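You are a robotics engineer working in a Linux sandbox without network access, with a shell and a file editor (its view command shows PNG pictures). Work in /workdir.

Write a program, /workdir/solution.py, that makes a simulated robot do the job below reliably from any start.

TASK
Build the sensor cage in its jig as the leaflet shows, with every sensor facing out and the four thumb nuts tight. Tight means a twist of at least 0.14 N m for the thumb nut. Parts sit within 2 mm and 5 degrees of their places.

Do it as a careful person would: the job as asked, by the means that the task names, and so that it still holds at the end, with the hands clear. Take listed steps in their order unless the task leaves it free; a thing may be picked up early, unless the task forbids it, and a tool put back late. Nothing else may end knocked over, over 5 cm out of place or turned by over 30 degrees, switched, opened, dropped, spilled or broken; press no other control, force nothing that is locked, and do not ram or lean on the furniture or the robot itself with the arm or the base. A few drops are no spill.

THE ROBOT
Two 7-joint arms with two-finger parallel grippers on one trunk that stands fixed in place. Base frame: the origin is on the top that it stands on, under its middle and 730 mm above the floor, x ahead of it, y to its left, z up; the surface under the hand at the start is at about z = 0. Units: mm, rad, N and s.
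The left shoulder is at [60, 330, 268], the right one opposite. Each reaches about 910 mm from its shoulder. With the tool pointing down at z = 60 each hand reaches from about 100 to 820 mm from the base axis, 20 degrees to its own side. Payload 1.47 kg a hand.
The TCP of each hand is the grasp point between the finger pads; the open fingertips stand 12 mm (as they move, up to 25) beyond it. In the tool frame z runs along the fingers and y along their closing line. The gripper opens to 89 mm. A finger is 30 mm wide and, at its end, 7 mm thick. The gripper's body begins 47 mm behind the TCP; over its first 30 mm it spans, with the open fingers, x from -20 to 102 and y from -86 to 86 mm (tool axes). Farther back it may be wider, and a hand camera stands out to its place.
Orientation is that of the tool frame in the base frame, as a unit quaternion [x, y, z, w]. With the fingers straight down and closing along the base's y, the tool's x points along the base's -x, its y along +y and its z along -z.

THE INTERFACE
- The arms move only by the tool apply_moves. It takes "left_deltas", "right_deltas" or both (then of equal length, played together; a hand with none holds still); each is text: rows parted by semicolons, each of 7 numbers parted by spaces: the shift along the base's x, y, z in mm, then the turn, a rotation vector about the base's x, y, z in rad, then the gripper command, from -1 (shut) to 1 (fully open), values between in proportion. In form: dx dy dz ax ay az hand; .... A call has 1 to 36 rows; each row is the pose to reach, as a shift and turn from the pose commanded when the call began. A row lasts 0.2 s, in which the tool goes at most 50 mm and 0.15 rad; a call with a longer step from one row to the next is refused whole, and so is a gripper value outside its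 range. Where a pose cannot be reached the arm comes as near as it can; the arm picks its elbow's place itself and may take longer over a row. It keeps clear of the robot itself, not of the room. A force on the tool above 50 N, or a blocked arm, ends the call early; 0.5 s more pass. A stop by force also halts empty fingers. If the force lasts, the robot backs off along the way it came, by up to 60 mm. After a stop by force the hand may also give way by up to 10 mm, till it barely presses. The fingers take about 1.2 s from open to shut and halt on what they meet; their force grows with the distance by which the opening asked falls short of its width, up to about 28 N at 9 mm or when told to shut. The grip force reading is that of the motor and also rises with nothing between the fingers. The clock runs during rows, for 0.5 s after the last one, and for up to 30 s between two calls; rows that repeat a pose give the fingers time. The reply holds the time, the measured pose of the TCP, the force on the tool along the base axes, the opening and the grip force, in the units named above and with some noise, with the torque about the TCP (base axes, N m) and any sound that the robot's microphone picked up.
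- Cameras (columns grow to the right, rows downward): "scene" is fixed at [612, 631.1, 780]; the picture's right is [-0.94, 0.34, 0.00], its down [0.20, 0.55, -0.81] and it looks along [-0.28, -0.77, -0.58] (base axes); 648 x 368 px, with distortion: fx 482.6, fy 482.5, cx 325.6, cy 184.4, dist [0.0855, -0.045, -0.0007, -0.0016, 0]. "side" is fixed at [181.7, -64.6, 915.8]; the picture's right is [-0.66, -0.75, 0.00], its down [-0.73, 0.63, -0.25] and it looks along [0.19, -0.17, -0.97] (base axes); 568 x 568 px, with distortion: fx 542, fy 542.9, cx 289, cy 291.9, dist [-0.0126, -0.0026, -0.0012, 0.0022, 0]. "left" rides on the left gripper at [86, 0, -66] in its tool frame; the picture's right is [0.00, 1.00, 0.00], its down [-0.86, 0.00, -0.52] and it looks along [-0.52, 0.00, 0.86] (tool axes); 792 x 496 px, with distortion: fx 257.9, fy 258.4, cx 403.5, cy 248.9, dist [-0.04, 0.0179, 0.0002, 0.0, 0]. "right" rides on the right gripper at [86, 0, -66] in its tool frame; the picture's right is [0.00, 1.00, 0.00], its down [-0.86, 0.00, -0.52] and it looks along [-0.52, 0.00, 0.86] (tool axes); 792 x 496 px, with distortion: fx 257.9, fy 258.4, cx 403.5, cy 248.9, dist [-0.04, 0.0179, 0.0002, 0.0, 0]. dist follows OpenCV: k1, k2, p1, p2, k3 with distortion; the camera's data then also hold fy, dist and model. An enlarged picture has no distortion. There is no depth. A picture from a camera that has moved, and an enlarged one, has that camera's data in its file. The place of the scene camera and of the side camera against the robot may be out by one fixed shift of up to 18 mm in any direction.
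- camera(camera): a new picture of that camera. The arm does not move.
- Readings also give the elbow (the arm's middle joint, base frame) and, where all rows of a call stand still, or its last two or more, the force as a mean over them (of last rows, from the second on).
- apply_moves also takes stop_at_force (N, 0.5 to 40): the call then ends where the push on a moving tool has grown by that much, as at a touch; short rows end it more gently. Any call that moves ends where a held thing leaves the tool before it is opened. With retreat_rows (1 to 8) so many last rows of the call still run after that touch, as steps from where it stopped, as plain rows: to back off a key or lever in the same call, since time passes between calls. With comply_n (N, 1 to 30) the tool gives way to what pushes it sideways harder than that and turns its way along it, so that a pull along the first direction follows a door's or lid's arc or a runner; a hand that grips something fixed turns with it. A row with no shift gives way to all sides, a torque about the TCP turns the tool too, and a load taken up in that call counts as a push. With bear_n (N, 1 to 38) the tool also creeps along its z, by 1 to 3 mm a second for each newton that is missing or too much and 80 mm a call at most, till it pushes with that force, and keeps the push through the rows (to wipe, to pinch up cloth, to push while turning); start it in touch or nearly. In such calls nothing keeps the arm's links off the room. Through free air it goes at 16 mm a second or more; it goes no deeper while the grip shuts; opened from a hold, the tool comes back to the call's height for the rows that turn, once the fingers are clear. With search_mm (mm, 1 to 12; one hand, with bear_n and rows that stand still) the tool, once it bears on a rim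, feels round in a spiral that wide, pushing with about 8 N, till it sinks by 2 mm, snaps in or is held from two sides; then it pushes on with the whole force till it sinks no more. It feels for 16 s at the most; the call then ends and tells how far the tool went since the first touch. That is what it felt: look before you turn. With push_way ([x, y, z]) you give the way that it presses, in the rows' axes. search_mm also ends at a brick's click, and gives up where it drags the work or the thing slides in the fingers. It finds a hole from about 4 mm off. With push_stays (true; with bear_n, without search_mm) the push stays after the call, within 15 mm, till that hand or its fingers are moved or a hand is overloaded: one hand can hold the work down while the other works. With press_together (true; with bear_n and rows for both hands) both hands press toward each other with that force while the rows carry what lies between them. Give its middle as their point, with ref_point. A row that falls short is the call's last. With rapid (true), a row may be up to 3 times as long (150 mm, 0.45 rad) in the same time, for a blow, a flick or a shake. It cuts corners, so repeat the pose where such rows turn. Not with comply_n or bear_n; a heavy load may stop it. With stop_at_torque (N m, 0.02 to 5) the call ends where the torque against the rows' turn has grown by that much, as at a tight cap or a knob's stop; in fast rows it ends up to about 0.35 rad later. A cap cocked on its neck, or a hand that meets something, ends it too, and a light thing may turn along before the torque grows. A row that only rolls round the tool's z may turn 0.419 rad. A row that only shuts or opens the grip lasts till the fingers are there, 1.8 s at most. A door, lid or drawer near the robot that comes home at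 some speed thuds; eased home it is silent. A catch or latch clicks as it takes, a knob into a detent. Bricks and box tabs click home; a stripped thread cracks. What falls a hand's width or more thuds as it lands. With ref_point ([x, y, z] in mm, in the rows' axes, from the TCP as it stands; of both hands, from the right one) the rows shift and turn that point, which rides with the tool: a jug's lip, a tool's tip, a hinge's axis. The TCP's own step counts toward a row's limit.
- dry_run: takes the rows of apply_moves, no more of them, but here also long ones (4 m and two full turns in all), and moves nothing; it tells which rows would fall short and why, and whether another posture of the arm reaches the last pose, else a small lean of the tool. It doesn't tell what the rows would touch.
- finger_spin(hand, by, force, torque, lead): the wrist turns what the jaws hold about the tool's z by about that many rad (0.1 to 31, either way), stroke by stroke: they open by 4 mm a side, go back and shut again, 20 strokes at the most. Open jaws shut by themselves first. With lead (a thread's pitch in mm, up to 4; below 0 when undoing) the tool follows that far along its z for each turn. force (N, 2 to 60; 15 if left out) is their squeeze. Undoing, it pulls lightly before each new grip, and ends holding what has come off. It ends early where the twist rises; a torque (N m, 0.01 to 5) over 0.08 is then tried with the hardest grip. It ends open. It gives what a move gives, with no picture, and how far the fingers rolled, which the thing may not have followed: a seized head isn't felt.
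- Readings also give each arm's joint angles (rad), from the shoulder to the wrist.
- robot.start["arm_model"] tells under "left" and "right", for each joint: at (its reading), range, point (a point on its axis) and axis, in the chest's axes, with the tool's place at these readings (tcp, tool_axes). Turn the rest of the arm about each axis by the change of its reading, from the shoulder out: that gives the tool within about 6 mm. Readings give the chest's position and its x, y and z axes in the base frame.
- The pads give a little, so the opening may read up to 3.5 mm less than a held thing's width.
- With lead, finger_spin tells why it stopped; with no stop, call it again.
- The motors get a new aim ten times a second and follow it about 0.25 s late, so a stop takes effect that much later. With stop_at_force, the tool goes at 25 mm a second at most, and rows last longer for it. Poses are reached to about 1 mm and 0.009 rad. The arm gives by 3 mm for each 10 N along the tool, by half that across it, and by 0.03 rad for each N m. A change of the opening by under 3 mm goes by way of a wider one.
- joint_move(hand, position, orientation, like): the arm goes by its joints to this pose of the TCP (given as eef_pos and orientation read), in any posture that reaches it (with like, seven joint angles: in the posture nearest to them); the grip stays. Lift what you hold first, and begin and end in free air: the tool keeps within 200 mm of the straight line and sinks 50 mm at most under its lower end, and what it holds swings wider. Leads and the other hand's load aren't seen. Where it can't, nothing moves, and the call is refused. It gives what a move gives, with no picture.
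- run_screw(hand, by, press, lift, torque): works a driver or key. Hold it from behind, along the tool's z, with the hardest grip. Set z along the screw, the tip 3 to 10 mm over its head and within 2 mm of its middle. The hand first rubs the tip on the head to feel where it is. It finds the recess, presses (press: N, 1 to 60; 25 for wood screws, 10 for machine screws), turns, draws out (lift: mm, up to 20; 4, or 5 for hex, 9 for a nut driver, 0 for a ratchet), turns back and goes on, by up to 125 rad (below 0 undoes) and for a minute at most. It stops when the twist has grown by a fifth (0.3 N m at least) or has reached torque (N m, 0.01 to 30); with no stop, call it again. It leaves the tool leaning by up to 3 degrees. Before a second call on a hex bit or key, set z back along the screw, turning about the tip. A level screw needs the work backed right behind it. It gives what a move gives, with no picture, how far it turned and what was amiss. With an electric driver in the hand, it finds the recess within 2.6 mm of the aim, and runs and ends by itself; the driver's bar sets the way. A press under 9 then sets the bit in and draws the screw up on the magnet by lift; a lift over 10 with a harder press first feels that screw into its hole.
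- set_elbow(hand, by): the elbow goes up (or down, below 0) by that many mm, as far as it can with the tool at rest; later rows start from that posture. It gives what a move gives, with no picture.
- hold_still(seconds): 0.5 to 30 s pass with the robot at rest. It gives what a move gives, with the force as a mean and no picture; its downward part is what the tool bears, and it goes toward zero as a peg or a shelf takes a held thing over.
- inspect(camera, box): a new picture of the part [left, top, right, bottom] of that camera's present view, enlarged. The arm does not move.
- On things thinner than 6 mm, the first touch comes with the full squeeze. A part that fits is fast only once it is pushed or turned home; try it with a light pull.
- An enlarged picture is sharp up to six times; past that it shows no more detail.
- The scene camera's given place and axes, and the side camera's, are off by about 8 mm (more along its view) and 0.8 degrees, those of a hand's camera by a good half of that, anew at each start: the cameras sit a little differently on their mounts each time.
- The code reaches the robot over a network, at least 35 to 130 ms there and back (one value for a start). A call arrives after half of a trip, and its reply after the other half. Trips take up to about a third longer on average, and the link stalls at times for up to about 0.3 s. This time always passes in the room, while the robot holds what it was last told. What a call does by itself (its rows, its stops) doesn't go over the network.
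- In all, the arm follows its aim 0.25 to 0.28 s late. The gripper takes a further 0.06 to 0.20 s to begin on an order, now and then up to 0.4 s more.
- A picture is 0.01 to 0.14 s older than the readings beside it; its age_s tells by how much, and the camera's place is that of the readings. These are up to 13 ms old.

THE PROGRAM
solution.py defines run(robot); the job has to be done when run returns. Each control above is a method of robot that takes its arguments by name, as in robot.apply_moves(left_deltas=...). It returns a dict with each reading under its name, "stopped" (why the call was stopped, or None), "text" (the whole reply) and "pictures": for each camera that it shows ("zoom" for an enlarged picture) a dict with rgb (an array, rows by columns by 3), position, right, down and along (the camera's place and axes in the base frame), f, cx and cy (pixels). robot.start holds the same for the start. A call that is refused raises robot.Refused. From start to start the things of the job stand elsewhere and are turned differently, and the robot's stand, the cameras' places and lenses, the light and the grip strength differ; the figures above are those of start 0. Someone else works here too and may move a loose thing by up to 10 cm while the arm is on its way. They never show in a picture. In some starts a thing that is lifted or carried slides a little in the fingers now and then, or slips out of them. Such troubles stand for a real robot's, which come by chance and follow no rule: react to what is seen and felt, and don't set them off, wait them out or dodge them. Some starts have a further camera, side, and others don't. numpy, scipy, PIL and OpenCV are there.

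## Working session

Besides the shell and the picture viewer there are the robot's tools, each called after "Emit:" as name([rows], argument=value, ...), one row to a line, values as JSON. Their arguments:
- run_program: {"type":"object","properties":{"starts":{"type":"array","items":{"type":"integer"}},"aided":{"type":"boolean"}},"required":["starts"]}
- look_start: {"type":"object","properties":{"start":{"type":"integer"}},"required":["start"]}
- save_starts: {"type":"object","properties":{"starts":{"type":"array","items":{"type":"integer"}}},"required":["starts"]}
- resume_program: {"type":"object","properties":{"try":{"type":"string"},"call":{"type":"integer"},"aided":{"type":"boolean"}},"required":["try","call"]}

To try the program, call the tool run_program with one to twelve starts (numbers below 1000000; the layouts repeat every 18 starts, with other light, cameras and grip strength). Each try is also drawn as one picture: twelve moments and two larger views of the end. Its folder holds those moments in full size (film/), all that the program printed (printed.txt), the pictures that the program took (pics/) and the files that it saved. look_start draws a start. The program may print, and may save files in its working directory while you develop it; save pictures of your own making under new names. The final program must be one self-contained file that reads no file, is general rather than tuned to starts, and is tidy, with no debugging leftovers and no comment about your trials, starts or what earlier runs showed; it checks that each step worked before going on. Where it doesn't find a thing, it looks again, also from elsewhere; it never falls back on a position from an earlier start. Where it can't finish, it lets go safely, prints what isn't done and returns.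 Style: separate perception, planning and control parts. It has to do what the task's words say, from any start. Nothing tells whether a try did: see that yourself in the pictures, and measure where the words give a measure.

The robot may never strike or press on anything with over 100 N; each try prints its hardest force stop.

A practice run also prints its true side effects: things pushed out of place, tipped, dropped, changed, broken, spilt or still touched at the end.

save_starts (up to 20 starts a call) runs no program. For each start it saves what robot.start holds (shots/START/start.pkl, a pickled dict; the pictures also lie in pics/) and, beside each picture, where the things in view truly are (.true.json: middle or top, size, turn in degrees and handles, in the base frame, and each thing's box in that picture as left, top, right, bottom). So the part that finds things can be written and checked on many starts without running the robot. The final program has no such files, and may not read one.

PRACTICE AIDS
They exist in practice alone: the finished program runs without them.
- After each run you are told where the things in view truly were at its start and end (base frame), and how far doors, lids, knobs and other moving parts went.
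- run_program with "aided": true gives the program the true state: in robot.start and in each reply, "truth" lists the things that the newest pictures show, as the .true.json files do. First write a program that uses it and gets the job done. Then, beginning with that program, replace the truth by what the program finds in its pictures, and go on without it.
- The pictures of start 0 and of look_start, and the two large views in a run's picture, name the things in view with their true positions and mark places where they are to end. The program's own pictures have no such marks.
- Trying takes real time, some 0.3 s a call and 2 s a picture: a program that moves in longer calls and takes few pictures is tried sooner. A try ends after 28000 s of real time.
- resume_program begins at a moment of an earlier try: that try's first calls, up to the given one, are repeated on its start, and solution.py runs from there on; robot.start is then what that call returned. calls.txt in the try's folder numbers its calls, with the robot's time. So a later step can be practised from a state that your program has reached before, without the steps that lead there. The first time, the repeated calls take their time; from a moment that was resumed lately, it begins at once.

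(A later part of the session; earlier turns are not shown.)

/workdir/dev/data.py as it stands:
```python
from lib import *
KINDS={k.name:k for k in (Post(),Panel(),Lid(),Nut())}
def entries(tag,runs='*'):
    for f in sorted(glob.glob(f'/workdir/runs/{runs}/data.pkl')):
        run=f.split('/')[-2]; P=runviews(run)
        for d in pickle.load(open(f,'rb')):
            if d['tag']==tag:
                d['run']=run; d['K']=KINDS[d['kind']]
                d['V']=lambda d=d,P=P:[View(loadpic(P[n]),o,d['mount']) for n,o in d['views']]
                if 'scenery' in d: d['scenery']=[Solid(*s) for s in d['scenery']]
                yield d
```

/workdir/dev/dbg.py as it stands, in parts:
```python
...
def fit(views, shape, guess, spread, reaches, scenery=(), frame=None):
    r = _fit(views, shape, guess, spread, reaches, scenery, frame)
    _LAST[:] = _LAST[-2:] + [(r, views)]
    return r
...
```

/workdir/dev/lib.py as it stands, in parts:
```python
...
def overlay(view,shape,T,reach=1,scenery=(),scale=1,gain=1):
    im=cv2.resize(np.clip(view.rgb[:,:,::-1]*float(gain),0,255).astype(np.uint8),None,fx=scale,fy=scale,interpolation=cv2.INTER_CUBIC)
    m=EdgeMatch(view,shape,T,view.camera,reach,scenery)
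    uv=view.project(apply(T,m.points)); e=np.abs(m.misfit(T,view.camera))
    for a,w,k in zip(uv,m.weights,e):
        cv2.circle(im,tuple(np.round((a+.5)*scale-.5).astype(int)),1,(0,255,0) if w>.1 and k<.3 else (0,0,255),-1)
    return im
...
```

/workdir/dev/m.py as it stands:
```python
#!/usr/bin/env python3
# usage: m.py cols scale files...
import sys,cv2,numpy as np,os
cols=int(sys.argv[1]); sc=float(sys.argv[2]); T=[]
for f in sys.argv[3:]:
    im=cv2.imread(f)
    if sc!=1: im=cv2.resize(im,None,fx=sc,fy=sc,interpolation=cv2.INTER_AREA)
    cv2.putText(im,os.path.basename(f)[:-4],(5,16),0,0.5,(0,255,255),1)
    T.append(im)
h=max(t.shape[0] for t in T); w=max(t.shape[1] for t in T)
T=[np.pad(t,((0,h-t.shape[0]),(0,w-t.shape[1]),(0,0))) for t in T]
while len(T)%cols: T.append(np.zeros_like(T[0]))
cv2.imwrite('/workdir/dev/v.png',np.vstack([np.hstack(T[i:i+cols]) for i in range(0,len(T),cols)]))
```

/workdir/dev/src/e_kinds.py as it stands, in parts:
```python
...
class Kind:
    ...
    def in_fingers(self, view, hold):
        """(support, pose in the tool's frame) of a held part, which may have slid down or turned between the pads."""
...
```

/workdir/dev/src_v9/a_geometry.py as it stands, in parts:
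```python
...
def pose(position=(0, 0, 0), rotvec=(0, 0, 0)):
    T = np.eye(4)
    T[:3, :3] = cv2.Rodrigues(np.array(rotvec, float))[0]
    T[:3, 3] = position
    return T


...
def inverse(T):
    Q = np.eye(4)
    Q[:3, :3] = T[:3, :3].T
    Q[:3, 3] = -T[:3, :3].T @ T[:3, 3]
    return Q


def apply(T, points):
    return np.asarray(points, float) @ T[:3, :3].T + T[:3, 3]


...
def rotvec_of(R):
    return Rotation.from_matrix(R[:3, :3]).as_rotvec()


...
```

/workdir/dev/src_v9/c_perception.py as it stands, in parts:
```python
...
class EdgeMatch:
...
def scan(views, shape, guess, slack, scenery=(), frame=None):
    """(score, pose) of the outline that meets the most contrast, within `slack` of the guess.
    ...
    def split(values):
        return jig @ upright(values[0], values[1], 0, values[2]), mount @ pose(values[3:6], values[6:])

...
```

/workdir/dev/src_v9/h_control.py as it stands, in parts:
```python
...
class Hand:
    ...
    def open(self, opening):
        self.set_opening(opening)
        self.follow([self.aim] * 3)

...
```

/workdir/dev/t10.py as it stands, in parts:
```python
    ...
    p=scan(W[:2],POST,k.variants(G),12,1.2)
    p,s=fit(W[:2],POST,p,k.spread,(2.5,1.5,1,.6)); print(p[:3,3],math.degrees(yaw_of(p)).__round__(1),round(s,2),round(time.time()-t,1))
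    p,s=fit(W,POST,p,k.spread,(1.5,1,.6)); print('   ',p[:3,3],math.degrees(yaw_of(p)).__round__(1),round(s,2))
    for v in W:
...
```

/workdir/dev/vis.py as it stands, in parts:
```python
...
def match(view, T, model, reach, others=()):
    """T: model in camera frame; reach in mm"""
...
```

Emit:
run_program(starts=[201,206,209,211])

```text
start 201: the program ran to its end; ended at 1544 s after 712 calls; force stops 0; side effects: none; picture: runs/037_start201/film.png
truly, at the start (base frame, mm): corner post middle [358.0, 49.0, 46.0], turned -90.0 degrees; sensor panel middle [305.0, -405.0, 41.0], turned -64.0 degrees; corner post middle [358.0, 1.0, 46.0], turned -90.0 degrees; sensor panel middle [337.0, -389.0, 41.0], turned -64.0 degrees; corner post middle [410.0, 49.0, 46.0], turned -90.0 degrees; sensor panel middle [369.0, -373.0, 41.0], turned -64.0 degrees; corner post middle [410.0, 1.0, 46.0], turned -90.0 degrees; sensor panel middle [402.0, -358.0, 41.0], turned -64.0 degrees; slip ring panel middle [478.0, -172.0, 17.0], turned -158.0 degrees; thumb nut middle [181.0, -30.0, 6.0], turned -53.0 degrees; thumb nut middle [217.0, -150.0, 6.0], turned -177.0 degrees; thumb nut middle [258.0, 1.0, 14.0], turned 171.0 degrees; thumb nut middle [476.0, 51.0, 6.0], turned -92.0 degrees; tape measure middle [516.0, -435.0, 33.0], turned -170.0 degrees; panel rack middle [356.0, -380.0, 10.0], turned -64.0 degrees; insulating tape middle [616.0, -430.0, 10.0], turned 110.0 degrees
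truly, at the end (base frame, mm): corner post middle [291.0, -106.0, 48.0], turned -91.0 degrees; sensor panel middle [335.0, -196.0, 50.0], turned 0.0 degrees; corner post middle [291.0, -194.0, 48.0], turned -90.0 degrees; sensor panel middle [393.0, -145.0, 47.0], turned 85.0 degrees; corner post middle [379.0, -106.0, 48.0], turned -90.0 degrees; sensor panel middle [382.0, -149.0, 50.0], turned 91.0 degrees; corner post middle [380.0, -194.0, 48.0], turned -91.0 degrees; sensor panel middle [289.0, -150.0, 50.0], turned -90.0 degrees; slip ring panel middle [478.0, -172.0, 17.0], turned -158.0 degrees; thumb nut middle [181.0, -30.0, 6.0], turned -53.0 degrees; thumb nut middle [217.0, -150.0, 6.0], turned -177.0 degrees; thumb nut middle [258.0, 1.0, 14.0], turned 172.0 degrees; thumb nut middle [476.0, 51.0, 6.0], turned -92.0 degrees; panel rack middle [356.0, -382.0, 10.0], turned -62.0 degrees; cage base middle [336.0, -150.0, 52.0], turned -90.0 degrees; tape measure middle [516.0, -435.0, 33.0], turned -170.0 degrees
A sensor panel slipped out of the fingers.
Trouble with a sensor panel: the fingers did not shut on it.
A sensor panel slipped out of the fingers.
Trouble with a sensor panel: the hand did not get through.
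Trouble with a sensor panel: the fingers did not shut on it.
Trouble with a sensor panel: it is not where it was expected.
Trouble with a sensor panel: it is not where it was expected.
Trouble with a sensor panel: it is not where it was expected.
Trouble with a sensor panel: it is not where it was expected.
Trouble with a sensor panel: it is not where it was expected.
Trouble with a sensor panel: it is not where it was expected.
Trouble with a sensor panel: it is not where it was expected.
Trouble with a sensor panel: it is not where it was expected.
Trouble with a sensor panel: it is not where it was expected.
Trouble with a sensor panel: it is not where it was expected.
Trouble with a sensor panel: it is not where it was expected.
raceback (most recent call last):
  File "solution.py", line 2261, in run
    try: _run(_Spy(robot))
         ~~~~^^^^^^^^^^^^^
  File "solution.py", line 2283, in _x
    for k in b.kinds[:2]: b.fit_all(k)
                          ~~~~~~~~~^^^
  File "solution.py", line 2100, in fit_all
    raise Trouble(f'a {kind.name} could not be fitted')
<run_path>.Trouble: a sensor panel could not be fitted

real 1678 s; cpu 539 troubles 19 blocked 4 hardest press of base, trunk or arm so far: 53 N

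start 206: the program ran to its end; ended at 852 s after 404 calls; force stops 0; side effects: none; picture: runs/037_start206/film.png
truly, at the start (base frame, mm): corner post middle [420.0, -146.0, 46.0], turned -97.0 degrees; sensor panel middle [327.0, -563.0, 41.0], turned -83.0 degrees; corner post middle [414.0, -194.0, 46.0], turned -97.0 degrees; sensor panel middle [362.0, -558.0, 41.0], turned -83.0 degrees; corner post middle [471.0, -152.0, 46.0], turned -97.0 degrees; sensor panel middle [398.0, -554.0, 41.0], turned -83.0 degrees; corner post middle [466.0, -200.0, 46.0], turned -97.0 degrees; sensor panel middle [434.0, -549.0, 41.0], turned -83.0 degrees; slip ring panel middle [167.0, -468.0, 17.0], turned -167.0 degrees; thumb nut middle [474.0, -303.0, 6.0], turned 66.0 degrees; thumb nut middle [214.0, -350.0, 6.0], turned -106.0 degrees; thumb nut middle [227.0, -208.0, 6.0], turned 157.0 degrees; thumb nut middle [472.0, -258.0, 6.0], turned -152.0 degrees; motor driver module middle [407.0, -12.0, 21.0], turned 0.0 degrees; gyro module middle [407.0, 42.0, 15.0], turned -90.0 degrees; purple blade fuse middle [341.0, -12.0, 19.0], turned -90.0 degrees
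truly, at the end (base frame, mm): corner post middle [380.0, -395.0, 48.0], turned 180.0 degrees; sensor panel middle [331.0, -561.0, 41.0], turned -84.0 degrees; corner post middle [292.0, -394.0, 48.0], turned -91.0 degrees; sensor panel middle [366.0, -557.0, 41.0], turned -84.0 degrees; corner post middle [380.0, -306.0, 48.0], turned -91.0 degrees; sensor panel middle [401.0, -553.0, 41.0], turned -84.0 degrees; corner post middle [292.0, -306.0, 48.0], turned -88.0 degrees; sensor panel middle [259.0, -355.0, 16.0], turned 68.0 degrees; slip ring panel middle [167.0, -468.0, 17.0], turned -167.0 degrees; thumb nut middle [474.0, -303.0, 6.0], turned 66.0 degrees; thumb nut middle [213.0, -349.0, 6.0], turned -98.0 degrees; thumb nut middle [227.0, -208.0, 6.0], turned 157.0 degrees; thumb nut middle [472.0, -258.0, 6.0], turned -152.0 degrees; cage base middle [336.0, -350.0, 52.0], turned -90.0 degrees; red blade fuse middle [368.0, 378.0, 19.0], turned 0.0 degrees; round buzzer middle [314.0, 378.0, 19.0], turned -90.0 degrees
A sensor panel slipped out of the fingers.
Trouble with a sensor panel: the fingers did not shut on it.
Trouble with a sensor panel: it is not where it was expected.
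A sensor panel slipped out of the fingers.
Trouble with a sensor panel: it is not where it was expected.
Trouble with a sensor panel: it is not where it was expected.
raceback (most recent call last):
  File "solution.py", line 2261, in run
    try: _run(_Spy(robot))
         ~~~~^^^^^^^^^^^^^
  File "solution.py", line 2283, in _x
    for k in b.kinds[:2]: b.fit_all(k)
                          ~~~~~~~~~^^^
  File "solution.py", line 2100, in fit_all
    raise Trouble(f'a {kind.name} could not be fitted')
<run_path>.Trouble: a sensor panel could not be fitted

real 918 s; cpu 272 troubles 7 blocked 0

start 209: the program ran to its end; ended at 2005 s after 880 calls; force stops 0; side effects: none; picture: runs/037_start209/film.png
truly, at the start (base frame, mm): corner post middle [204.0, -104.0, 46.0], turned -67.0 degrees; sensor panel middle [282.0, -508.0, 41.0], turned -86.0 degrees; corner post middle [223.0, -149.0, 46.0], turned -67.0 degrees; sensor panel middle [318.0, -506.0, 41.0], turned -86.0 degrees; corner post middle [252.0, -84.0, 46.0], turned -67.0 degrees; sensor panel middle [354.0, -504.0, 41.0], turned -86.0 degrees; corner post middle [270.0, -129.0, 46.0], turned -67.0 degrees; sensor panel middle [390.0, -501.0, 41.0], turned -86.0 degrees; slip ring panel middle [99.0, -449.0, 17.0], turned 178.0 degrees; thumb nut middle [349.0, -144.0, 6.0], turned 98.0 degrees; thumb nut middle [388.0, -57.0, 6.0], turned -18.0 degrees; thumb nut middle [398.0, -263.0, 6.0], turned -64.0 degrees; thumb nut middle [364.0, -416.0, 6.0], turned 121.0 degrees; motor driver module middle [357.0, 38.0, 21.0], turned 0.0 degrees; insulating tape middle [586.0, -20.0, 10.0], turned 165.0 degrees; gyro module middle [357.0, 92.0, 15.0], turned -90.0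 degrees
truly, at the end (base frame, mm): corner post middle [330.0, -344.0, 48.0], turned -91.0 degrees; sensor panel middle [332.0, -300.0, 50.0], turned 90.0 degrees; corner post middle [330.0, -256.0, 48.0], turned -89.0 degrees; sensor panel middle [286.0, -346.0, 50.0], turned 0.0 degrees; corner post middle [242.0, -256.0, 48.0], turned -88.0 degrees; sensor panel middle [286.0, -253.0, 50.0], turned 180.0 degrees; corner post middle [242.0, -344.0, 48.0], turned -91.0 degrees; sensor panel middle [239.0, -299.0, 50.0], turned -90.0 degrees; slip ring panel middle [100.0, -449.0, 17.0], turned 178.0 degrees; thumb nut middle [349.0, -144.0, 6.0], turned 98.0 degrees; thumb nut middle [388.0, -57.0, 6.0], turned -18.0 degrees; thumb nut middle [398.0, -263.0, 6.0], turned -64.0 degrees; thumb nut middle [364.0, -416.0, 6.0], turned 121.0 degrees; cage base middle [286.0, -299.0, 52.0], turned -90.0 degrees; cage leaflet middle [602.0, -293.0, 133.0], turned -86.0 degrees; panel rack middle [342.0, -504.0, 10.0], turned -87.0 degrees
A sensor panel slipped out of the fingers.
Trouble with a sensor panel: the fingers did not shut on it.
A sensor panel slipped out of the fingers.
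A sensor panel slipped out of the fingers.
Trouble with a sensor panel: the fingers did not shut on it.
Trouble with a sensor panel: it is not where it was expected.
Putting the sensor panel back: it does not go in.
Putting the sensor panel back: it does not go in.
A sensor panel slipped out of the fingers.
Putting the sensor panel back: it does not go in.
Trouble with a sensor panel: it is not where it was expected.
Trouble with a sensor panel: it is not where it was expected.
Trouble with a sensor panel: it is not where it was expected.
Trouble with a sensor panel: it is not where it was expected.
Trouble with a sensor panel: it is no longer there.
real 2070 s; cpu 539 troubles 15 blocked 0

start 211: the program ran to its end; ended at 920 s after 454 calls; force stops 0; side effects: none; picture: runs/037_start211/film.png
truly, at the start (base frame, mm): corner post middle [220.0, -168.0, 46.0], turned -71.0 degrees; sensor panel middle [333.0, -472.0, 41.0], turned -96.0 degrees; corner post middle [235.0, -214.0, 46.0], turned -71.0 degrees; sensor panel middle [368.0, -476.0, 41.0], turned -96.0 degrees; corner post middle [269.0, -152.0, 46.0], turned -71.0 degrees; sensor panel middle [404.0, -480.0, 41.0], turned -96.0 degrees; corner post middle [284.0, -197.0, 46.0], turned -71.0 degrees; sensor panel middle [440.0, -483.0, 41.0], turned -96.0 degrees; slip ring panel middle [6.0, -526.0, 17.0], turned -130.0 degrees; thumb nut middle [366.0, -350.0, 6.0], turned -20.0 degrees; thumb nut middle [31.0, -238.0, 6.0], turned -100.0 degrees; thumb nut middle [427.0, -223.0, 6.0], turned 168.0 degrees; thumb nut middle [362.0, -188.0, 6.0], turned -126.0 degrees; motor driver module middle [307.0, -12.0, 21.0], turned 0.0 degrees; gyro module middle [307.0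, 42.0, 15.0], turned -90.0 degrees; purple blade fuse middle [241.0, -12.0, 19.0], turned -90.0 degrees
truly, at the end (base frame, mm): corner post middle [280.0, -394.0, 48.0], turned -90.0 degrees; sensor panel middle [236.0, -396.0, 50.0], turned 0.0 degrees; corner post middle [280.0, -307.0, 48.0], turned -90.0 degrees; sensor panel middle [282.0, -350.0, 50.0], turned 90.0 degrees; corner post middle [191.0, -306.0, 48.0], turned -90.0 degrees; sensor panel middle [235.0, -304.0, 50.0], turned 180.0 degrees; corner post middle [192.0, -394.0, 48.0], turned -90.0 degrees; sensor panel middle [189.0, -350.0, 50.0], turned -90.0 degrees; slip ring panel middle [6.0, -526.0, 17.0], turned -130.0 degrees; thumb nut middle [366.0, -350.0, 6.0], turned -20.0 degrees; thumb nut middle [31.0, -238.0, 6.0], turned -100.0 degrees; thumb nut middle [427.0, -223.0, 6.0], turned 168.0 degrees; thumb nut middle [362.0, -188.0, 6.0], turned -126.0 degrees; cage base middle [236.0, -350.0, 52.0], turned -90.0 degrees; cage leaflet middle [593.0, -338.0, 133.0], turned -91.0 degrees; panel rack middle [390.0, -478.0, 10.0], turned -95.0 degrees
A sensor panel slipped out of the fingers.
Trouble with a sensor panel: the fingers did not shut on it.
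Trouble with a sensor panel: it is no longer there.
Trouble with a sensor panel: the fingers did not shut on it.
A sensor panel slipped out of the fingers.
real 932 s; cpu 222 troubles 5 blocked 0
```

```bash
cd /workdir/dev; cat > sl <<'E'
#!/usr/bin/env python3
# short log: sl RUN [first line] [last line]
import sys,re
L=open(f'/workdir/runs/{sys.argv[1]}/log.txt').read().split('\n'); a=int(sys.argv[2]) if len(sys.argv)>2 else 0; b=int(sys.argv[3]) if len(sys.argv)>3 else 9999
def v(s,n=0): return ','.join(f'{float(x):.{n}f}' for x in s.split())
on=a>0
for i,l in enumerate(L,1):
    on=on or 'TROUBLE' in l
    if not on or not a<=i<=b: continue
    B=re.findall(r'\[([-\d\. e+]+)\]',l)
    if 'LOCATE' in l:
        m=re.search(r'\] \[([^\]]*)\] yaw (\S+) z \[([^\]]*)\]',l); print(f'\n{i} L{l.split()[1]} {v(m[1])} z{v(m[3],1)} s{l.split()[-1]}',end=' ')
    elif 'PLAN' in l:
        m=re.search(r' w (\S+) \[([^\]]*)\]',l); print('P'+l.split()[1], f'w{m[1]}@{v(m[2])}' if m else '',end=' ')
    elif 'DELIVER' in l: print('D',l.split()[3],v(B[0]),'z'+v(B[1],1),end=' ')
    elif 'TROUBLE' in l: print(f'T{i}:',l[11:],end=' ')
    elif 'HUNTED' in l: print('H',*[v(x.replace(',',' ')) for x in re.findall(r'\(array\(\[([^\]]*)\]',l)],end=' ')
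    elif 'was blocked' in l: print(f'BLOCKED{i}',end=' ')
print()
E
chmod +x sl; ./sl 037_start201 | cut -c1-230 | head -24; ./sl 037_start206 | cut -c1-230
```

```text
T233:  staged H 382,-377,38 338,-389,41 308,-420,43 307,-404,39 
267 L24 382,-376,38 z-0.3,-0.1,0.9 s0.59 P9.71 w2.0@0,0,62 T279: pick the fingers did not shut on it H 382,-377,37 373,-371,41 340,-388,41 309,-404,39 
316 L26 383,-376,41 z-0.2,-0.1,1.0 s0.80 P32.02 w78.6@0,-12,33 D None 490,-9,6 z-0.0,-1.0,0.0 
349 L29 490,-49,6 z-0.0,-1.0,-0.0 s0.73 P17.14 w78.6@0,0,56 D 1 292,-150,16 z0.0,0.0,1.0 
388 L33 291,-150,51 z0.0,-0.0,1.0 s0.77 
397 L34 371,-372,42 z-0.1,-0.0,1.0 s0.74 P6.19 w2.0@0,0,62 T420:  staged H 348,-388,39 340,-388,41 311,-417,39 
453 L37 348,-389,38 z-0.2,-0.1,1.0 s0.78 P46.62 w2.0@0,0,8 BLOCKED458 T459: pick>approach the hand did not get through BLOCKED460 BLOCKED462 T463: hunt>hunt>look_round>ring>travel>rise the hand could not rise BLOCKED464 T465: hunt
495 L38 348,-388,41 z-0.2,-0.1,1.0 s0.79 P18.99 w78.6@0,0,56 D 3 380,-150,16 z0.0,0.0,1.0 
534 L42 379,-150,51 z0.0,0.0,1.0 s0.69 P33.68 w2.0@0,0,8 T547: pick the fingers did not shut on it H 379,-149,45 339,-388,34 309,-408,39 
586 L44 379,-149,51 z0.0,0.0,1.0 s0.67 
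595 L45 343,-378,29 z0.0,-0.0,1.0 s0.31 T596: examine it is not where it was expected H 371,-372,42 307,-409,39 
630 L46 364,-367,45 z-0.0,-0.0,1.0 s0.28 T631: examine it is not where it was expected H 310,-407,40 305,-412,37 
664 L47 307,-409,39 z-0.0,-0.0,1.0 s0.82 P42.59 w2.0@0,0,8 D None 465,-19,6 z0.7,-0.7,0.0 
693 L50 485,-35,6 z0.7,-0.7,0.0 s0.71 P21.65 w78.6@0,0,56 D 2 336,-194,16 z0.0,0.0,1.0 
732 L54 335,-194,51 z0.0,0.0,1.0 s0.68 P34.36 w2.0@0,0,8 D None 490,-9,6 z-0.0,-1.0,0.0 
763 L57 487,-33,6 z-0.0,-1.0,-0.0 s0.40 T764: examine it is not where it was expected H 487,-24,5 305,-412,37 
797 L58 487,-25,6 z-0.0,-1.0,-0.0 s0.77 P20.54 w78.6@0,0,56 D 2 336,-194,16 z0.0,0.0,1.0 
836 L62 335,-194,51 z-0.0,0.0,1.0 s0.75 
844 L63 312,-396,34 z0.2,0.1,1.0 s0.33 T845: examine it is not where it was expected H 373,-358,39 
878 L64 380,-352,41 z0.3,0.1,0.9 s0.37 T879: examine it is not where it was expected H 393,-347,40 
915 L65 381,-356,35 z-0.2,-0.2,1.0 s0.34 T916: examine it is not where it was expected H 371,-372,42 
950 L66 363,-367,43 z0.1,0.0,1.0 s0.26 T951: examine it is not where it was expected H 330,-376,39 
985 L67 322,-387,36 z-0.2,-0.1,1.0 s0.34 T986: examine it is not where it was expected H 345,-375,36 
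1019 L68 348,-370,36 z0.4,0.2,0.9 s0.36 T1020: examine it is not where it was expected H 362,-363,39 
T223:  staged H 407,-544,45 400,-554,41 364,-558,42 329,-562,41 
256 L24 409,-543,40 z-0.3,-0.0,1.0 s0.72 P6.5 w2.0@0,0,62 T268: pick the fingers did not shut on it H 409,-544,37 399,-552,44 370,-557,42 332,-560,41 
303 L26 411,-544,35 z-0.2,-0.0,1.0 s0.69 P30.84 w78.6@0,-12,33 D None 480,-427,6 z0.0,1.0,0.0 
332 L29 481,-386,7 z0.0,1.0,-0.0 s0.34 T333: examine it is not where it was expected H 481,-378,6 401,-555,39 367,-557,42 329,-561,38 
366 L30 481,-378,6 z-0.0,-1.0,-0.0 s0.65 P17.59 w78.6@0,0,56 D 1 292,-350,16 z0.0,0.0,1.0 
403 L34 292,-349,50 z-0.0,-0.0,1.0 s0.78 P31.34 w2.0@0,0,8 D None 257,-151,6 z-0.7,0.7,0.0 
432 L37 238,-132,6 z-0.7,0.7,0.0 s0.46 P17.13 w78.6@0,0,56 T448: pick>rise it slipped out of the fingers H 239,-128,6 328,-561,43 364,-560,45 405,-556,43 
481 L39 239,-128,6 z0.9,-0.5,-0.0 s0.74 P16.99 w78.6@0,0,56 D 1 292,-350,16 z0.0,0.0,1.0 
539 L43 284,-356,53 z-0.0,-0.0,1.0 s0.27 T540: examine it is not where it was expected H 259,-355,14 331,-561,41 367,-557,42 401,-553,42 T569: examine it is not where it was expected H 259,-355,14 333,-563,38 367,-558,41 401,-554,
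```

```bash
cd /workdir/dev; sed -n 454,468p ../runs/037_start201/log.txt | cut -c1-260; echo; sed -n 496,534p ../runs/037_start206/log.txt | grep -v inspect | cut -c1-165 | awk 'NR<8 || NR>24'
```

```text
   SENSOR 0.162
   PINS -0.047 z 0.96 y -0.27
   PLAN 46.62 11.06 [ 338.55 -397.38   81.82] yaw 113.5 up [-21.14   7.85] w 2.0 [0.  0.  8.5] [-0.34 -1.15  0.23  3.12  0.22  0.76 -2.36] 11s
320 616s joint pick>approach>travel  [ 320.5 -390.4  173.1] F [ 0.5  0.2 -0.3] T [-0.01  0.01 -0.01] w 3.8 0.1 el -229 [-0.37 -1.15  0.26  3.12  0.27  0.77 -2.39]  
321 619s apply pick>approach {'stop_at_force': 8} [ 319.7 -391.4  144.1] F [-0.6  0.   0.4] T [0.   0.03 0.01] w 15.9 0.1 el -355  stopped in row 3 (right hand): the arm was blocked (forearm on something outside); the commanded pose is now the measured one 
   TROUBLE pick>approach the hand did not get through
322 620s apply hunt>hunt  [ 317.8 -390.4  148.9] F [-0.2 -0.1 -0.3] T [ 0.02 -0.02  0.  ] w 15.9 0.1 el -355  stopped in row 2 (right hand): the arm was blocked; the commanded pose is now the measured one 
323 621s apply hunt>hunt  [ 317.8 -390.3  149. ] F [-0.13  0.08 -0.21] T [-0.01  0.01  0.01] w 4.2 0.0 el -355   
324 622s apply hunt>hunt>look_round>ring>travel>rise  [ 315.2 -391.6  152. ] F [-0.5 -0.6  0. ] T [-0.02 -0.03  0.04] w 4.2 0.0 el -357  stopped in row 2 (right hand): the arm was blocked (forearm on something outside); the commanded pose is now the measured o
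   TROUBLE hunt>hunt>look_round>ring>travel>rise the hand could not rise
325 624s apply hunt>hunt>look_round>ring>travel>rise  [ 314.1 -392.4  153.9] F [ 0.3 -0.1  0.5] T [0.   0.   0.01] w 4.2 0.0 el -346  stopped in row 2 (right hand): the arm was blocked (forearm on something outside); the commanded pose is now the measured one 
   TROUBLE hunt>hunt>look_round>ring>travel>rise the hand could not rise
326 625s apply hunt>hunt>look_round>ring>travel>rise  [ 314.4 -391.2  172.8] F [-0.1 -0.2  0.4] T [ 0.01 -0.03  0.02] w 4.2 0.1 el -351   
327 627s joint hunt>hunt>look_round>ring>travel  [ 342.6 -279.9  240. ] F [ 0.7  0.1 -1.1] T [-0.03  0.   -0.01] w 4.2 0.0 el -326 [ 0.01 -0.66  0.14  2.58  0.09  1.22 -0.59]  
328 camera hunt>hunt>look_round

338 732s apply pick>rise  [ 252.9 -136.5  169.5] F [-0.5  0.1 -0.2] T [-0.02  0.01  0.03] w 79.0 23.3 el -383   
   HOLD 41 moved [ 0.13 -0.15  0.06] [0.01 0.17 0.04] sup 0.66 far 0.3 
   DELIVER 7.31 seat 1 [ 292.18 -349.91   15.5 ] z [0. 0. 1.] tool [ 308.03 -350.06  113.61] yaw -0.6 up [49.34 -0.48] [ 0.14  0.19 -0.2   2.05 -0.02  1.94 -0.06] of
340 736s joint deliver>travel  [ 308.4 -350.3  204.8] F [ 0.5 -0.9  0.7] T [-0.02  0.01 -0.02] w 79.0 22.6 el -328 [ 0.12  0.18 -0.17  2.05 -0.02  1.94 -0.05]  
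   HOLD 42 moved [-0.45  0.03  0.38] [-0.08 -0.06  0.08] sup 0.56 far 0.6 
342 737s apply deliver>insert>enter  [ 308.1 -350.1  204.8] F [-0.27  0.1  -0.16] T [-0.01  0.    0.04] w 79.0 23.1 el -328   
343 740s apply deliver>insert>enter {'stop_at_force': 8} [ 308.1 -349.8  160. ] F [-0.2  0.6  0.3] T [0.02 0.03 0.03] w 79.0 23.7 el -324   
361 774s apply deliver>insert>enter  [ 309.  -349.9  143.9] F [-0.5 -0.5 -0.6] T [-0.01 -0.01 -0.01] w 79.0 22.9 el -327   
362 777s apply deliver>insert>enter {'stop_at_force': 5} [ 309.6 -349.8  138.8] F [ 0.9 -0.4  1.2] T [ 0.03  0.05 -0.01] w 79.0 22.9 el -322  stopped in row 13 (righ
363 778s apply deliver>insert>enter  [ 307.9 -348.2  143.2] F [-1.1  0.   0.8] T [ 0.01 -0.01 -0.01] w 79.0 22.7 el -320   
364 781s apply deliver>insert>enter {'stop_at_force': 5} [ 308.1 -348.   139. ] F [-0.4 -0.2 -0.1] T [ 0.    0.   -0.01] w 79.0 23.0 el -323  stopped in row 11 (righ
365 783s apply deliver>insert>enter  [ 307.8 -352.5  143.7] F [ 0.2 -0.2 -1.1] T [-0.01  0.02 -0.04] w 79.0 23.4 el -322   
366 785s apply deliver>insert>enter {'stop_at_force': 5} [ 307.7 -352.3  138.6] F [ 0.2 -0.3  0.6] T [-0.01  0.   -0.02] w 79.0 22.7 el -321  stopped in row 11 (righ
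367 787s apply deliver>insert>enter  [ 305.2 -349.7  143.7] F [-1.   0.   0.7] T [ 0.    0.01 -0.03] w 79.0 22.4 el -325   
368 790s apply deliver>insert>enter {'stop_at_force': 5} [ 305.6 -350.2  133.5] F [ 0.1 -1.   0. ] T [-0.02  0.03  0.01] w 79.0 23.0 el -321   
369 792s apply deliver>insert>push_home {'stop_at_force': 12} [ 304.5 -349.9  113.9] F [-1.3  0.   0.5] T [-0.02  0.03  0.05] w 79.0 22.6 el -324   
370 794s apply release  [ 305.5 -349.5  114.1] F [-0.21 -0.03 -0.03] T [-0.01 -0.01  0.04] w 87.3 0.1 el -322   
371 795s apply release  [ 348.1 -350.8  139.3] F [-0.2 -0.6 -0.5] T [ 0.01 -0.01 -0.02] w 87.3 0.0 el -323   
=== STEP sensor panel fitted []
372 796s apply examine>travel>rise  [ 348.5 -350.6  205.1] F [ 0.   1.  -0.2] T [0.02 0.01 0.04] w 87.3 0.1 el -326   
```

```bash
cd /workdir/dev; export OMP_NUM_THREADS=1; cat > t44.py <<'E'
import glob,re,numpy as np
R=[]
for f in sorted(glob.glob('/workdir/runs/0[23]*/log.txt')):
    prev=None
    for l in open(f):
        m=re.match(r'(\d+) \d+s (\w+) .*?\[([^\]]*)\] F .* el (-?\d+) (?:\[([^\]]*)\])?',l)
        if not m: continue
        p=np.array(m[3].split(),float); el=int(m[4])
        if m[2]=='joint': prev=(np.array(m[5].split(),float),el,p); continue
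        if prev is not None and m[2]=='apply' and np.linalg.norm(p-prev[2])>15: R.append((prev[0][3],prev[0][1],prev[1],el-prev[1],np.linalg.norm(p-prev[2])))
        prev=None
R=np.array(R)
for a,b in ((0,2.7),(2.7,2.85),(2.85,2.92),(2.92,2.97),(2.97,3.02),(3.02,3.07),(3.07,3.2)):
    s=R[(R[:,0]>=a)&(R[:,0]<b)]
    if len(s): print(a,b,len(s),np.percentile(s[:,3],(0,5,50,100)).round(),s[s[:,3].argmin()].round(2))
E
python t44.py; cat > t45.py <<'E'
from data import *
import re
K=KINDS['sensor panel']
for d in entries('hold','03[67]*'):
    if d['kind']!=K.name or abs(d['hold'][1,1])>.7: continue
    n=d['views'][0][0]; L=open(f"/workdir/runs/{d['run']}/log.txt").read().split('\n')
    i=[j for j,l in enumerate(L) if l.startswith(f'{n} inspect')][0]
    if 'insert' not in L[i]: continue
    k=0
    while 'enter' in L[i+2+k]: k+=1
    v=d['V']()[0]; part=v.tool@d['hold']; frame=v.tool@pose(5*Z)
    s0,_=K.in_fingers(v,d['hold'])
    s,p=max((fit([v],K.shape,frame@pose(rotvec=(0,a,0))@inverse(frame)@part,(0.7,0.5,0.7,0.005,0.1,0.005),(2,1,0.6),frame=frame) for a in (0,-.1,.1)),key=first)
    print(d['run'][2:3],d['run'][-3:],n,'feel',(k-3)//2,f'{s0:.2f} {s:.2f}',apply(inverse(part),p[:3,3]).round(1),np.degrees(rotvec_of(inverse(part)@p)).round(1))
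E
python t45.py
```

```text
0 2.7 1051 [-99. -11.   4.  98.] [   2.62   -0.47 -247.    -99.    135.73]
2.7 2.85 535 [-94. -39.   2. 125.] [   2.83   -0.57 -216.    -94.     90.8 ]
2.85 2.92 212 [-58. -53.  -2.  19.] [   2.85   -0.76 -245.    -58.    112.1 ]
2.92 2.97 36 [-6. -4.  0.  6.] [   2.96   -0.83 -328.     -6.     49.01]
2.97 3.02 92 [-15.  -4.   2.   6.] [   2.98   -0.74 -317.    -15.     33.91]
3.02 3.07 3 [-5. -4.  5. 12.] [   3.03   -1.04 -254.     -5.     36.11]
3.07 3.2 4 [-126. -108.   -4.    0.] [   3.12   -1.15 -229.   -126.     29.03]
6 201 234 feel 1 0.66 0.70 [ 0.  -0.8  0.4] [-0.8 -0.  -0. ]
6 201 344 feel 1 0.54 0.61 [ 0.2 -0.6 -0.1] [-0.8 -0.2 -0. ]
6 201 541 feel 1 0.84 0.82 [ 0.2 -0.5  0.2] [-0.2 -0.1  0.1]
6 206 218 feel 1 0.57 0.57 [0.3 0.4 0.1] [ 0.4 -0.2 -0.1]
6 206 298 feel 1 0.54 0.54 [ 0.2 -0.4 -0.2] [-0.8 -0.1 -0.1]
6 206 476 feel 7 0.48 0.83 [ 0.1  1.8 -0.4] [2.3 0.  0. ]
6 209 217 feel 13 0.55 0.68 [-0.2  2.4  0. ] [2.4 0.2 0. ]
6 209 319 feel 2 0.30 0.41 [-0.3 -3.4 -0.4] [-3.5  0.1  0.1]
6 209 499 feel 1 0.84 0.85 [ 0.3 -0.4 -0.2] [-0.1 -0.1  0. ]
6 211 215 feel 1 0.22 0.33 [ 0.4 -5.8 -0.7] [-6.1 -0.1 -0. ]
7 201 268 feel 1 0.57 0.66 [ 0.3 -1.   0.6] [-1.2 -0.2 -0. ]
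7 201 354 feel 2 0.63 0.64 [ 0.2 -0.6 -0.1] [-0.2 -0.2  0.1]
7 201 478 feel 1 0.51 0.59 [ 0.4 -0.8  0.6] [-1.2 -0.2 -0.1]
7 201 547 feel 1 0.41 0.48 [ 0.5 -1.5 -0.3] [-1.8 -0.2 -0.1]
7 206 267 feel 1 0.52 0.58 [ 0.4 -2.1 -0.3] [-2.1 -0.2 -0.1]
7 206 341 feel 12 0.56 0.73 [ 0.1  3.8 -0. ] [ 3.5  0.1 -0. ]
7 209 259 feel 1 0.46 0.56 [-0.  -2.2 -0.2] [-2.6  0.1  0.1]
7 209 383 feel 1 0.41 0.49 [-0.5 -1.5 -0.5] [-1.9  0.1  0. ]
7 209 391 feel 2 0.53 0.54 [-0.2 -4.1 -0.2] [-5.5  0.1  0. ]
7 209 424 feel 1 0.73 0.79 [-0.1 -0.2 -0.1] [-0.4  0.  -0. ]
7 209 432 feel 1 0.69 0.74 [-0.3 -0.7 -0.3] [-1.   0.1  0. ]
7 209 493 feel 13 0.42 0.41 [ 0.1 -1.  -0.1] [-0.6  0.  -0. ]
7 209 524 feel 13 0.40 0.42 [ 0.1 -1.  -0.2] [-0.6 -0.  -0. ]
7 209 580 feel 13 0.38 0.55 [-0.   2.5  0. ] [ 2.1 -0.1  0. ]
7 209 611 feel 7 0.39 0.54 [-0.   2.4  0.1] [ 2.2 -0.1  0. ]
7 211 296 feel 1 0.52 0.54 [-0.3 -1.1  0.1] [-1.   0.1  0.1]
```

```bash
cd /workdir/dev; export OMP_NUM_THREADS=1; cat > t46.py <<'E'
from data import *
K=KINDS['sensor panel']; T=[]
for d in entries('hold','03[67]*'):
    key=(d['run'][2],d['run'][-3:],d['views'][0][0])
    if key not in {('6','211',215),('7','209',493),('7','209',259),('7','206',341),('7','206',267),('6','209',319)}: continue
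    v=d['V']()[0]; part=v.tool@d['hold']; frame=v.tool@pose(5*Z)
    r=[fit([v],K.shape,frame@pose(rotvec=(0,a,0))@inverse(frame)@part,(0.7,0.5,0.7,0.005,0.01,0.005),(1,0.6),frame=frame) for a in np.arange(-.12,.121,.02)]
    print(key,' '.join(f'{apply(inverse(part),p[:3,3])[1]:.1f}:{s:.2f}' for s,p in r))
    T.append(cv2.resize(overlay(v,K.shape,part,gain=1.5),None,fx=.55,fy=.55,interpolation=cv2.INTER_AREA))
cv2.imwrite('v.png',np.vstack([np.hstack(T[:3]),np.hstack(T[3:])]))
E
python t46.py
```

```text
('6', '209', 319) 5.9:0.07 4.9:0.07 3.8:0.11 2.6:0.18 1.7:0.17 1.0:0.22 0.1:0.27 -1.1:0.31 -2.4:0.39 -3.5:0.40 -4.3:0.39 -5.2:0.35 -6.1:0.28
('6', '211', 215) 6.0:0.13 5.2:0.15 4.0:0.13 3.1:0.09 2.2:0.10 1.2:0.17 0.2:0.18 -1.0:0.20 -2.2:0.23 -3.3:0.25 -4.5:0.30 -5.5:0.32 -6.5:0.29
('7', '206', 267) 5.9:0.21 4.7:0.22 3.8:0.19 3.1:0.21 2.3:0.25 1.2:0.44 -0.1:0.52 -1.5:0.55 -2.3:0.57 -3.1:0.50 -4.1:0.46 -5.2:0.47 -6.2:0.38
('7', '206', 341) 5.4:0.30 4.7:0.33 4.1:0.40 3.7:0.69 2.8:0.63 1.7:0.58 0.6:0.56 -0.6:0.49 -1.6:0.54 -2.8:0.54 -4.0:0.20 -4.9:0.21 -6.0:0.19
('7', '209', 259) 5.8:0.23 4.8:0.29 3.9:0.29 2.9:0.32 2.0:0.40 1.0:0.49 -0.1:0.46 -1.0:0.53 -2.0:0.57 -2.7:0.54 -4.3:0.42 -5.4:0.38 -6.1:0.30
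('7', '209', 493) -6.2:0.36 -5.5:0.34 -3.9:0.26 -2.8:0.34 -2.1:0.32 -1.2:0.38 -0.6:0.37 1.1:0.24 2.0:0.32 2.6:0.36 3.7:0.32 4.6:0.29 6.0:0.31
```

View /workdir/dev/v.png

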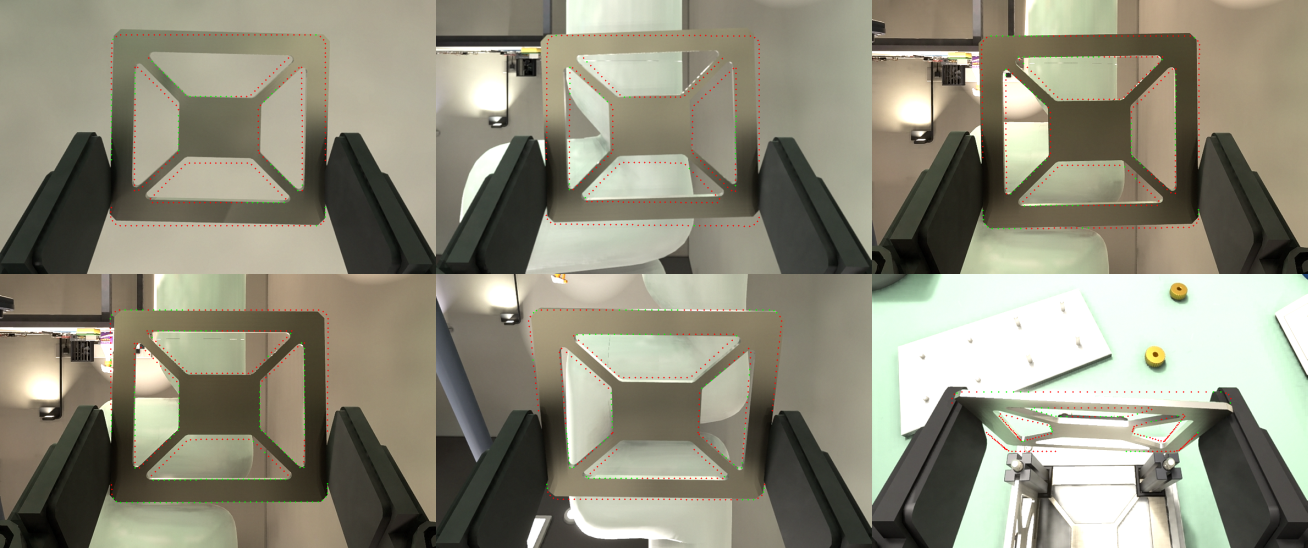

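```bash
cd /workdir/dev; export OMP_NUM_THREADS=1; python - <<'E'
s=open('t45.py').read()
a=s.index("    s,p=max("); b=s.index("    print(d['run'][2:3]")
s=s[:a]+"""    t=time.time(); st=[part,scan([v],K.shape,part,(4,0.7,4,0,0.2,0),frame=frame)[1]]
    s,p=max((fit([v],K.shape,q,(2,0.7,2,0.01,0.1,0.01),(3,2,1,0.6),frame=frame) for q in st),key=first)
"""+s[b:].rstrip()[:-1]+",round(time.time()-t,1))\n"
open('t47.py','w').write(s)
E
python t47.py; ./sl 037_start209 | cut -c1-200 | sed -n '8,24p'
```

```text
6 201 234 feel 1 0.66 0.70 [ 0.  -1.3  0.5] [-1.6 -0.  -0. ] 0.1
6 201 344 feel 1 0.54 0.61 [ 0.3 -1.1  0.1] [-1.7 -0.3 -0.1] 0.1
6 201 541 feel 1 0.84 0.84 [ 0.4 -0.7  0.6] [-0.1 -0.3  0.2] 0.1
6 206 218 feel 1 0.57 0.57 [ 0.4 -0.1  0. ] [-1.  -0.3 -0.1] 0.1
6 206 298 feel 1 0.54 0.57 [ 0.3 -0.2 -0.1] [-0.8 -0.2 -0.2] 0.1
6 206 476 feel 7 0.48 0.86 [ 0.1  1.9 -0.8] [ 2.2 -0.   0. ] 0.1
6 209 217 feel 13 0.55 0.66 [-0.3  2.6 -0. ] [ 2.7  0.3 -0. ] 0.1
6 209 319 feel 2 0.30 0.52 [-0.7 -3.  -0.8] [-2.7  0.7  0.2] 0.1
6 209 499 feel 1 0.84 0.87 [ 0.3 -0.4 -0.1] [-0.  -0.3  0. ] 0.1
6 211 215 feel 1 0.22 0.38 [ 1.1 -3.7 -0.9] [-4.3 -0.4 -0.1] 0.1
7 201 268 feel 1 0.57 0.67 [ 0.4 -1.2  0.7] [-1.5 -0.3 -0. ] 0.1
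7 201 354 feel 2 0.63 0.66 [ 0.4 -0.6 -0.1] [ 0.1 -0.3  0.3] 0.1
7 201 478 feel 1 0.51 0.57 [ 0.4 -0.8  0.6] [-1.2 -0.3 -0. ] 0.1
7 201 547 feel 1 0.41 0.58 [ 0.7 -1.5 -0.3] [-1.9 -0.6 -0.2] 0.1
7 206 267 feel 1 0.52 0.71 [ 1.  -0.5 -0.4] [-0.7 -0.7 -0.1] 0.1
7 206 341 feel 12 0.56 0.75 [-0.   4.2 -0. ] [ 3.9  0.2 -0.1] 0.1
7 209 259 feel 1 0.46 0.58 [-0.7 -0.6  0.1] [-1.4  0.6  0.2] 0.1
7 209 383 feel 1 0.41 0.61 [-0.9 -2.3 -0.8] [-3.1  0.8  0.2] 0.1
7 209 391 feel 2 0.53 0.65 [-1.  -2.2 -0.9] [-3.8  0.8  0.1] 0.1
7 209 424 feel 1 0.73 0.76 [-0.1 -0.1 -0.1] [-0.4  0.  -0. ] 0.1
7 209 432 feel 1 0.69 0.73 [-0.3 -0.6 -0.3] [-0.9  0.2 -0. ] 0.1
7 209 493 feel 13 0.42 0.53 [ 0.1 -0.4 -0.1] [ 1.   0.1 -0.2] 0.1
7 209 524 feel 13 0.40 0.53 [ 0.  -0.5 -0.3] [ 0.9  0.1 -0.3] 0.1
7 209 580 feel 13 0.38 0.57 [-0.1  3.6 -0.8] [ 3.2  0.1 -0. ] 0.1
7 209 611 feel 7 0.39 0.58 [-0.1  3.  -0.8] [ 2.6 -0.   0. ] 0.1
7 211 296 feel 1 0.52 0.52 [-0.7 -3.6  0.3] [-3.2  0.5  0.1] 0.1
534 L39 325,-505,40 z-0.1,-0.0,1.0 s0.53 P34.25 w78.6@0,-12,33 D None 430,-377,6 z0.0,1.0,0.0 
563 L42 430,-339,13 z-0.0,1.0,-0.0 s0.60 P19.53 w78.6@0,0,56 D 2 286,-344,16 z0.0,0.0,1.0 T603: deliver>insert it does not go in 
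615 L47 429,-341,12 z-0.0,1.0,0.1 s0.61 P19.39 w78.6@0,0,56 D 0 286,-256,16 z0.0,0.0,1.0 T654: deliver>insert it does not go in 
667 L52 430,-344,11 z-0.0,1.0,0.2 s0.70 P19.64 w78.6@0,0,56 T683: pick>rise it slipped out of the fingers H 423,-313,6 411,-335,6 286,-508,41 
716 L54 423,-313,7 z0.1,1.0,0.1 s0.75 P21.73 w78.6@0,0,56 D 0 286,-256,16 z0.0,0.0,1.0 T802: deliver>insert it does not go in 
816 L59 423,-315,7 z0.1,1.0,0.0 s0.66 P23.43 w78.6@0,0,56 D 2 286,-344,16 z0.0,0.0,1.0 
897 L64 287,-344,51 z0.0,0.0,1.0 s0.67 
905 L65 401,-329,21 z0.5,0.9,0.1 s0.02 T906: examine it is not where it was expected H 430,-344,11 288,-506,40 
939 L66 412,-348,24 z-0.0,1.0,0.2 s0.02 T940: examine it is not where it was expected H 391,-486,38 285,-508,39 
974 L67 386,-490,34 z-0.5,-0.0,0.9 s0.38 T975: examine it is not where it was expected H 288,-507,42 150,-472,4 
1009 L68 288,-507,42 z-0.1,0.0,1.0 s0.83 P2.85 w2.0@0,0,62 D 3 330,-300,16 z0.0,0.0,1.0 
1045 L72 330,-300,51 z-0.0,-0.0,1.0 s0.79 
1054 L73 151,-473,4 z0.6,-0.8,-0.0 s0.59 P41.74 w27.3@0,4,35 D None 406,-223,1 z0.0,1.0,0.0 
1085 L76 405,-190,1 z0.0,1.0,0.0 s0.59 P24.94 w27.3@0,4,35 D None 286,-224,0 z-0.0,-0.3,1.0 
1115 L79 292,-231,29 z0.0,-0.2,1.0 s0.38 T1116: examine it is not where it was expected H 290,-218,9 
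1149 L80 290,-219,10 z0.2,-0.9,0.2 s0.50 P32.75 w27.3@0,4,35 D None 404,-229,1 z0.0,1.0,0.0 
1179 L83 403,-194,1 z0.0,1.0,0.0 s0.75 P25.14 w27.3@0,4,35 T1187: pick>approach it is no longer there H 435,-151,1 
```

```bash
cd /workdir/dev; grep -n "push_home\|DELIVER" ../runs/037_start209/log.txt | awk -F: '$1>563 && $1<900' | cut -c1-200 | sed 's/deliver>insert>//'; python m.py 2 0.4 ../runs/037_start209/fit042.jpg ../runs/037_start209/fit046.jpg ../runs/037_start209/fit079.jpg ../runs/037_start209/fit051.jpg
```

```text
581:   DELIVER 10.49 seat 2 [ 285.95 -343.67   15.5 ] z [0. 0. 1.] tool [ 285.99 -331.26  116.6 ] yaw 89.8 up [ 0.17 49.14] [ 0.64 -0.34  0.12  2.66 -0.65  1.63 -0.59] off [ 0.  0. 49.] [-0.  0. -0.]
590:389 858s apply push_home {'stop_at_force': 12} [ 286.3 -332.   132.4] F [-0.8 -0.1 -0.6] T [0.01 0.02 0.  ] w 79.1 27.7 el -318  stopped in row 3 (right hand): the force on the tool
601:399 876s apply push_home {'stop_at_force': 12} [ 286.2 -331.9  129.9] F [-0.3  1.5 -0.7] T [0.02 0.01 0.02] w 79.1 27.5 el -318  stopped in row 3 (right hand): the force on the tool
633:   DELIVER 9.22 seat 0 [ 286.25 -255.67   15.5 ] z [0. 0. 1.] tool [ 286.22 -266.39  118.05] yaw -90.2 up [ -0.12 -33.75] [ 0.22 -0.89 -0.5   2.9   0.27  1.14  1.35] off [-0.  0. 45.] [-0. -0. -0.
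643:430 956s apply push_home {'stop_at_force': 12} [ 286.3 -266.4  133.7] F [ 0.7 -0.8 -0.4] T [ 0.03 -0.01  0.03] w 79.3 27.7 el -393  stopped in row 4 (right hand): the force on the t
652:438 969s apply push_home {'stop_at_force': 12} [ 286.5 -266.6  132.4] F [ 0.   0.4 -0.5] T [-0.01 -0.02 -0.01] w 79.3 27.4 el -393  stopped in row 4 (right hand): the force on the t
734:   DELIVER 14.0 seat 0 [ 286.25 -255.67   15.5 ] z [0. 0. 1.] tool [ 286.21 -267.61  115.16] yaw 89.8 up [ -0.18 -52.94] [-0.39 -0.3  -0.25  2.79  0.8   1.55 -2.59] off [-0.  0. 49.] [-0.  0. -0.]
835:   DELIVER 8.82 seat 2 [ 285.95 -343.67   15.5 ] z [0. 0. 1.] tool [ 286.   -329.43  113.76] yaw 89.8 up [ 0.1  27.84] [ 0.46 -0.72  0.    2.79 -0.46  1.35 -0.94] off [ 0. -0. 37.] [ 0. -0. -0.]
888:629 1420s apply push_home {'stop_at_force': 12} [ 286.1 -327.6  113.4] F [0.1 0.3 0.5] T [ 0.01  0.01 -0.01] w 78.7 26.9 el -371   
```

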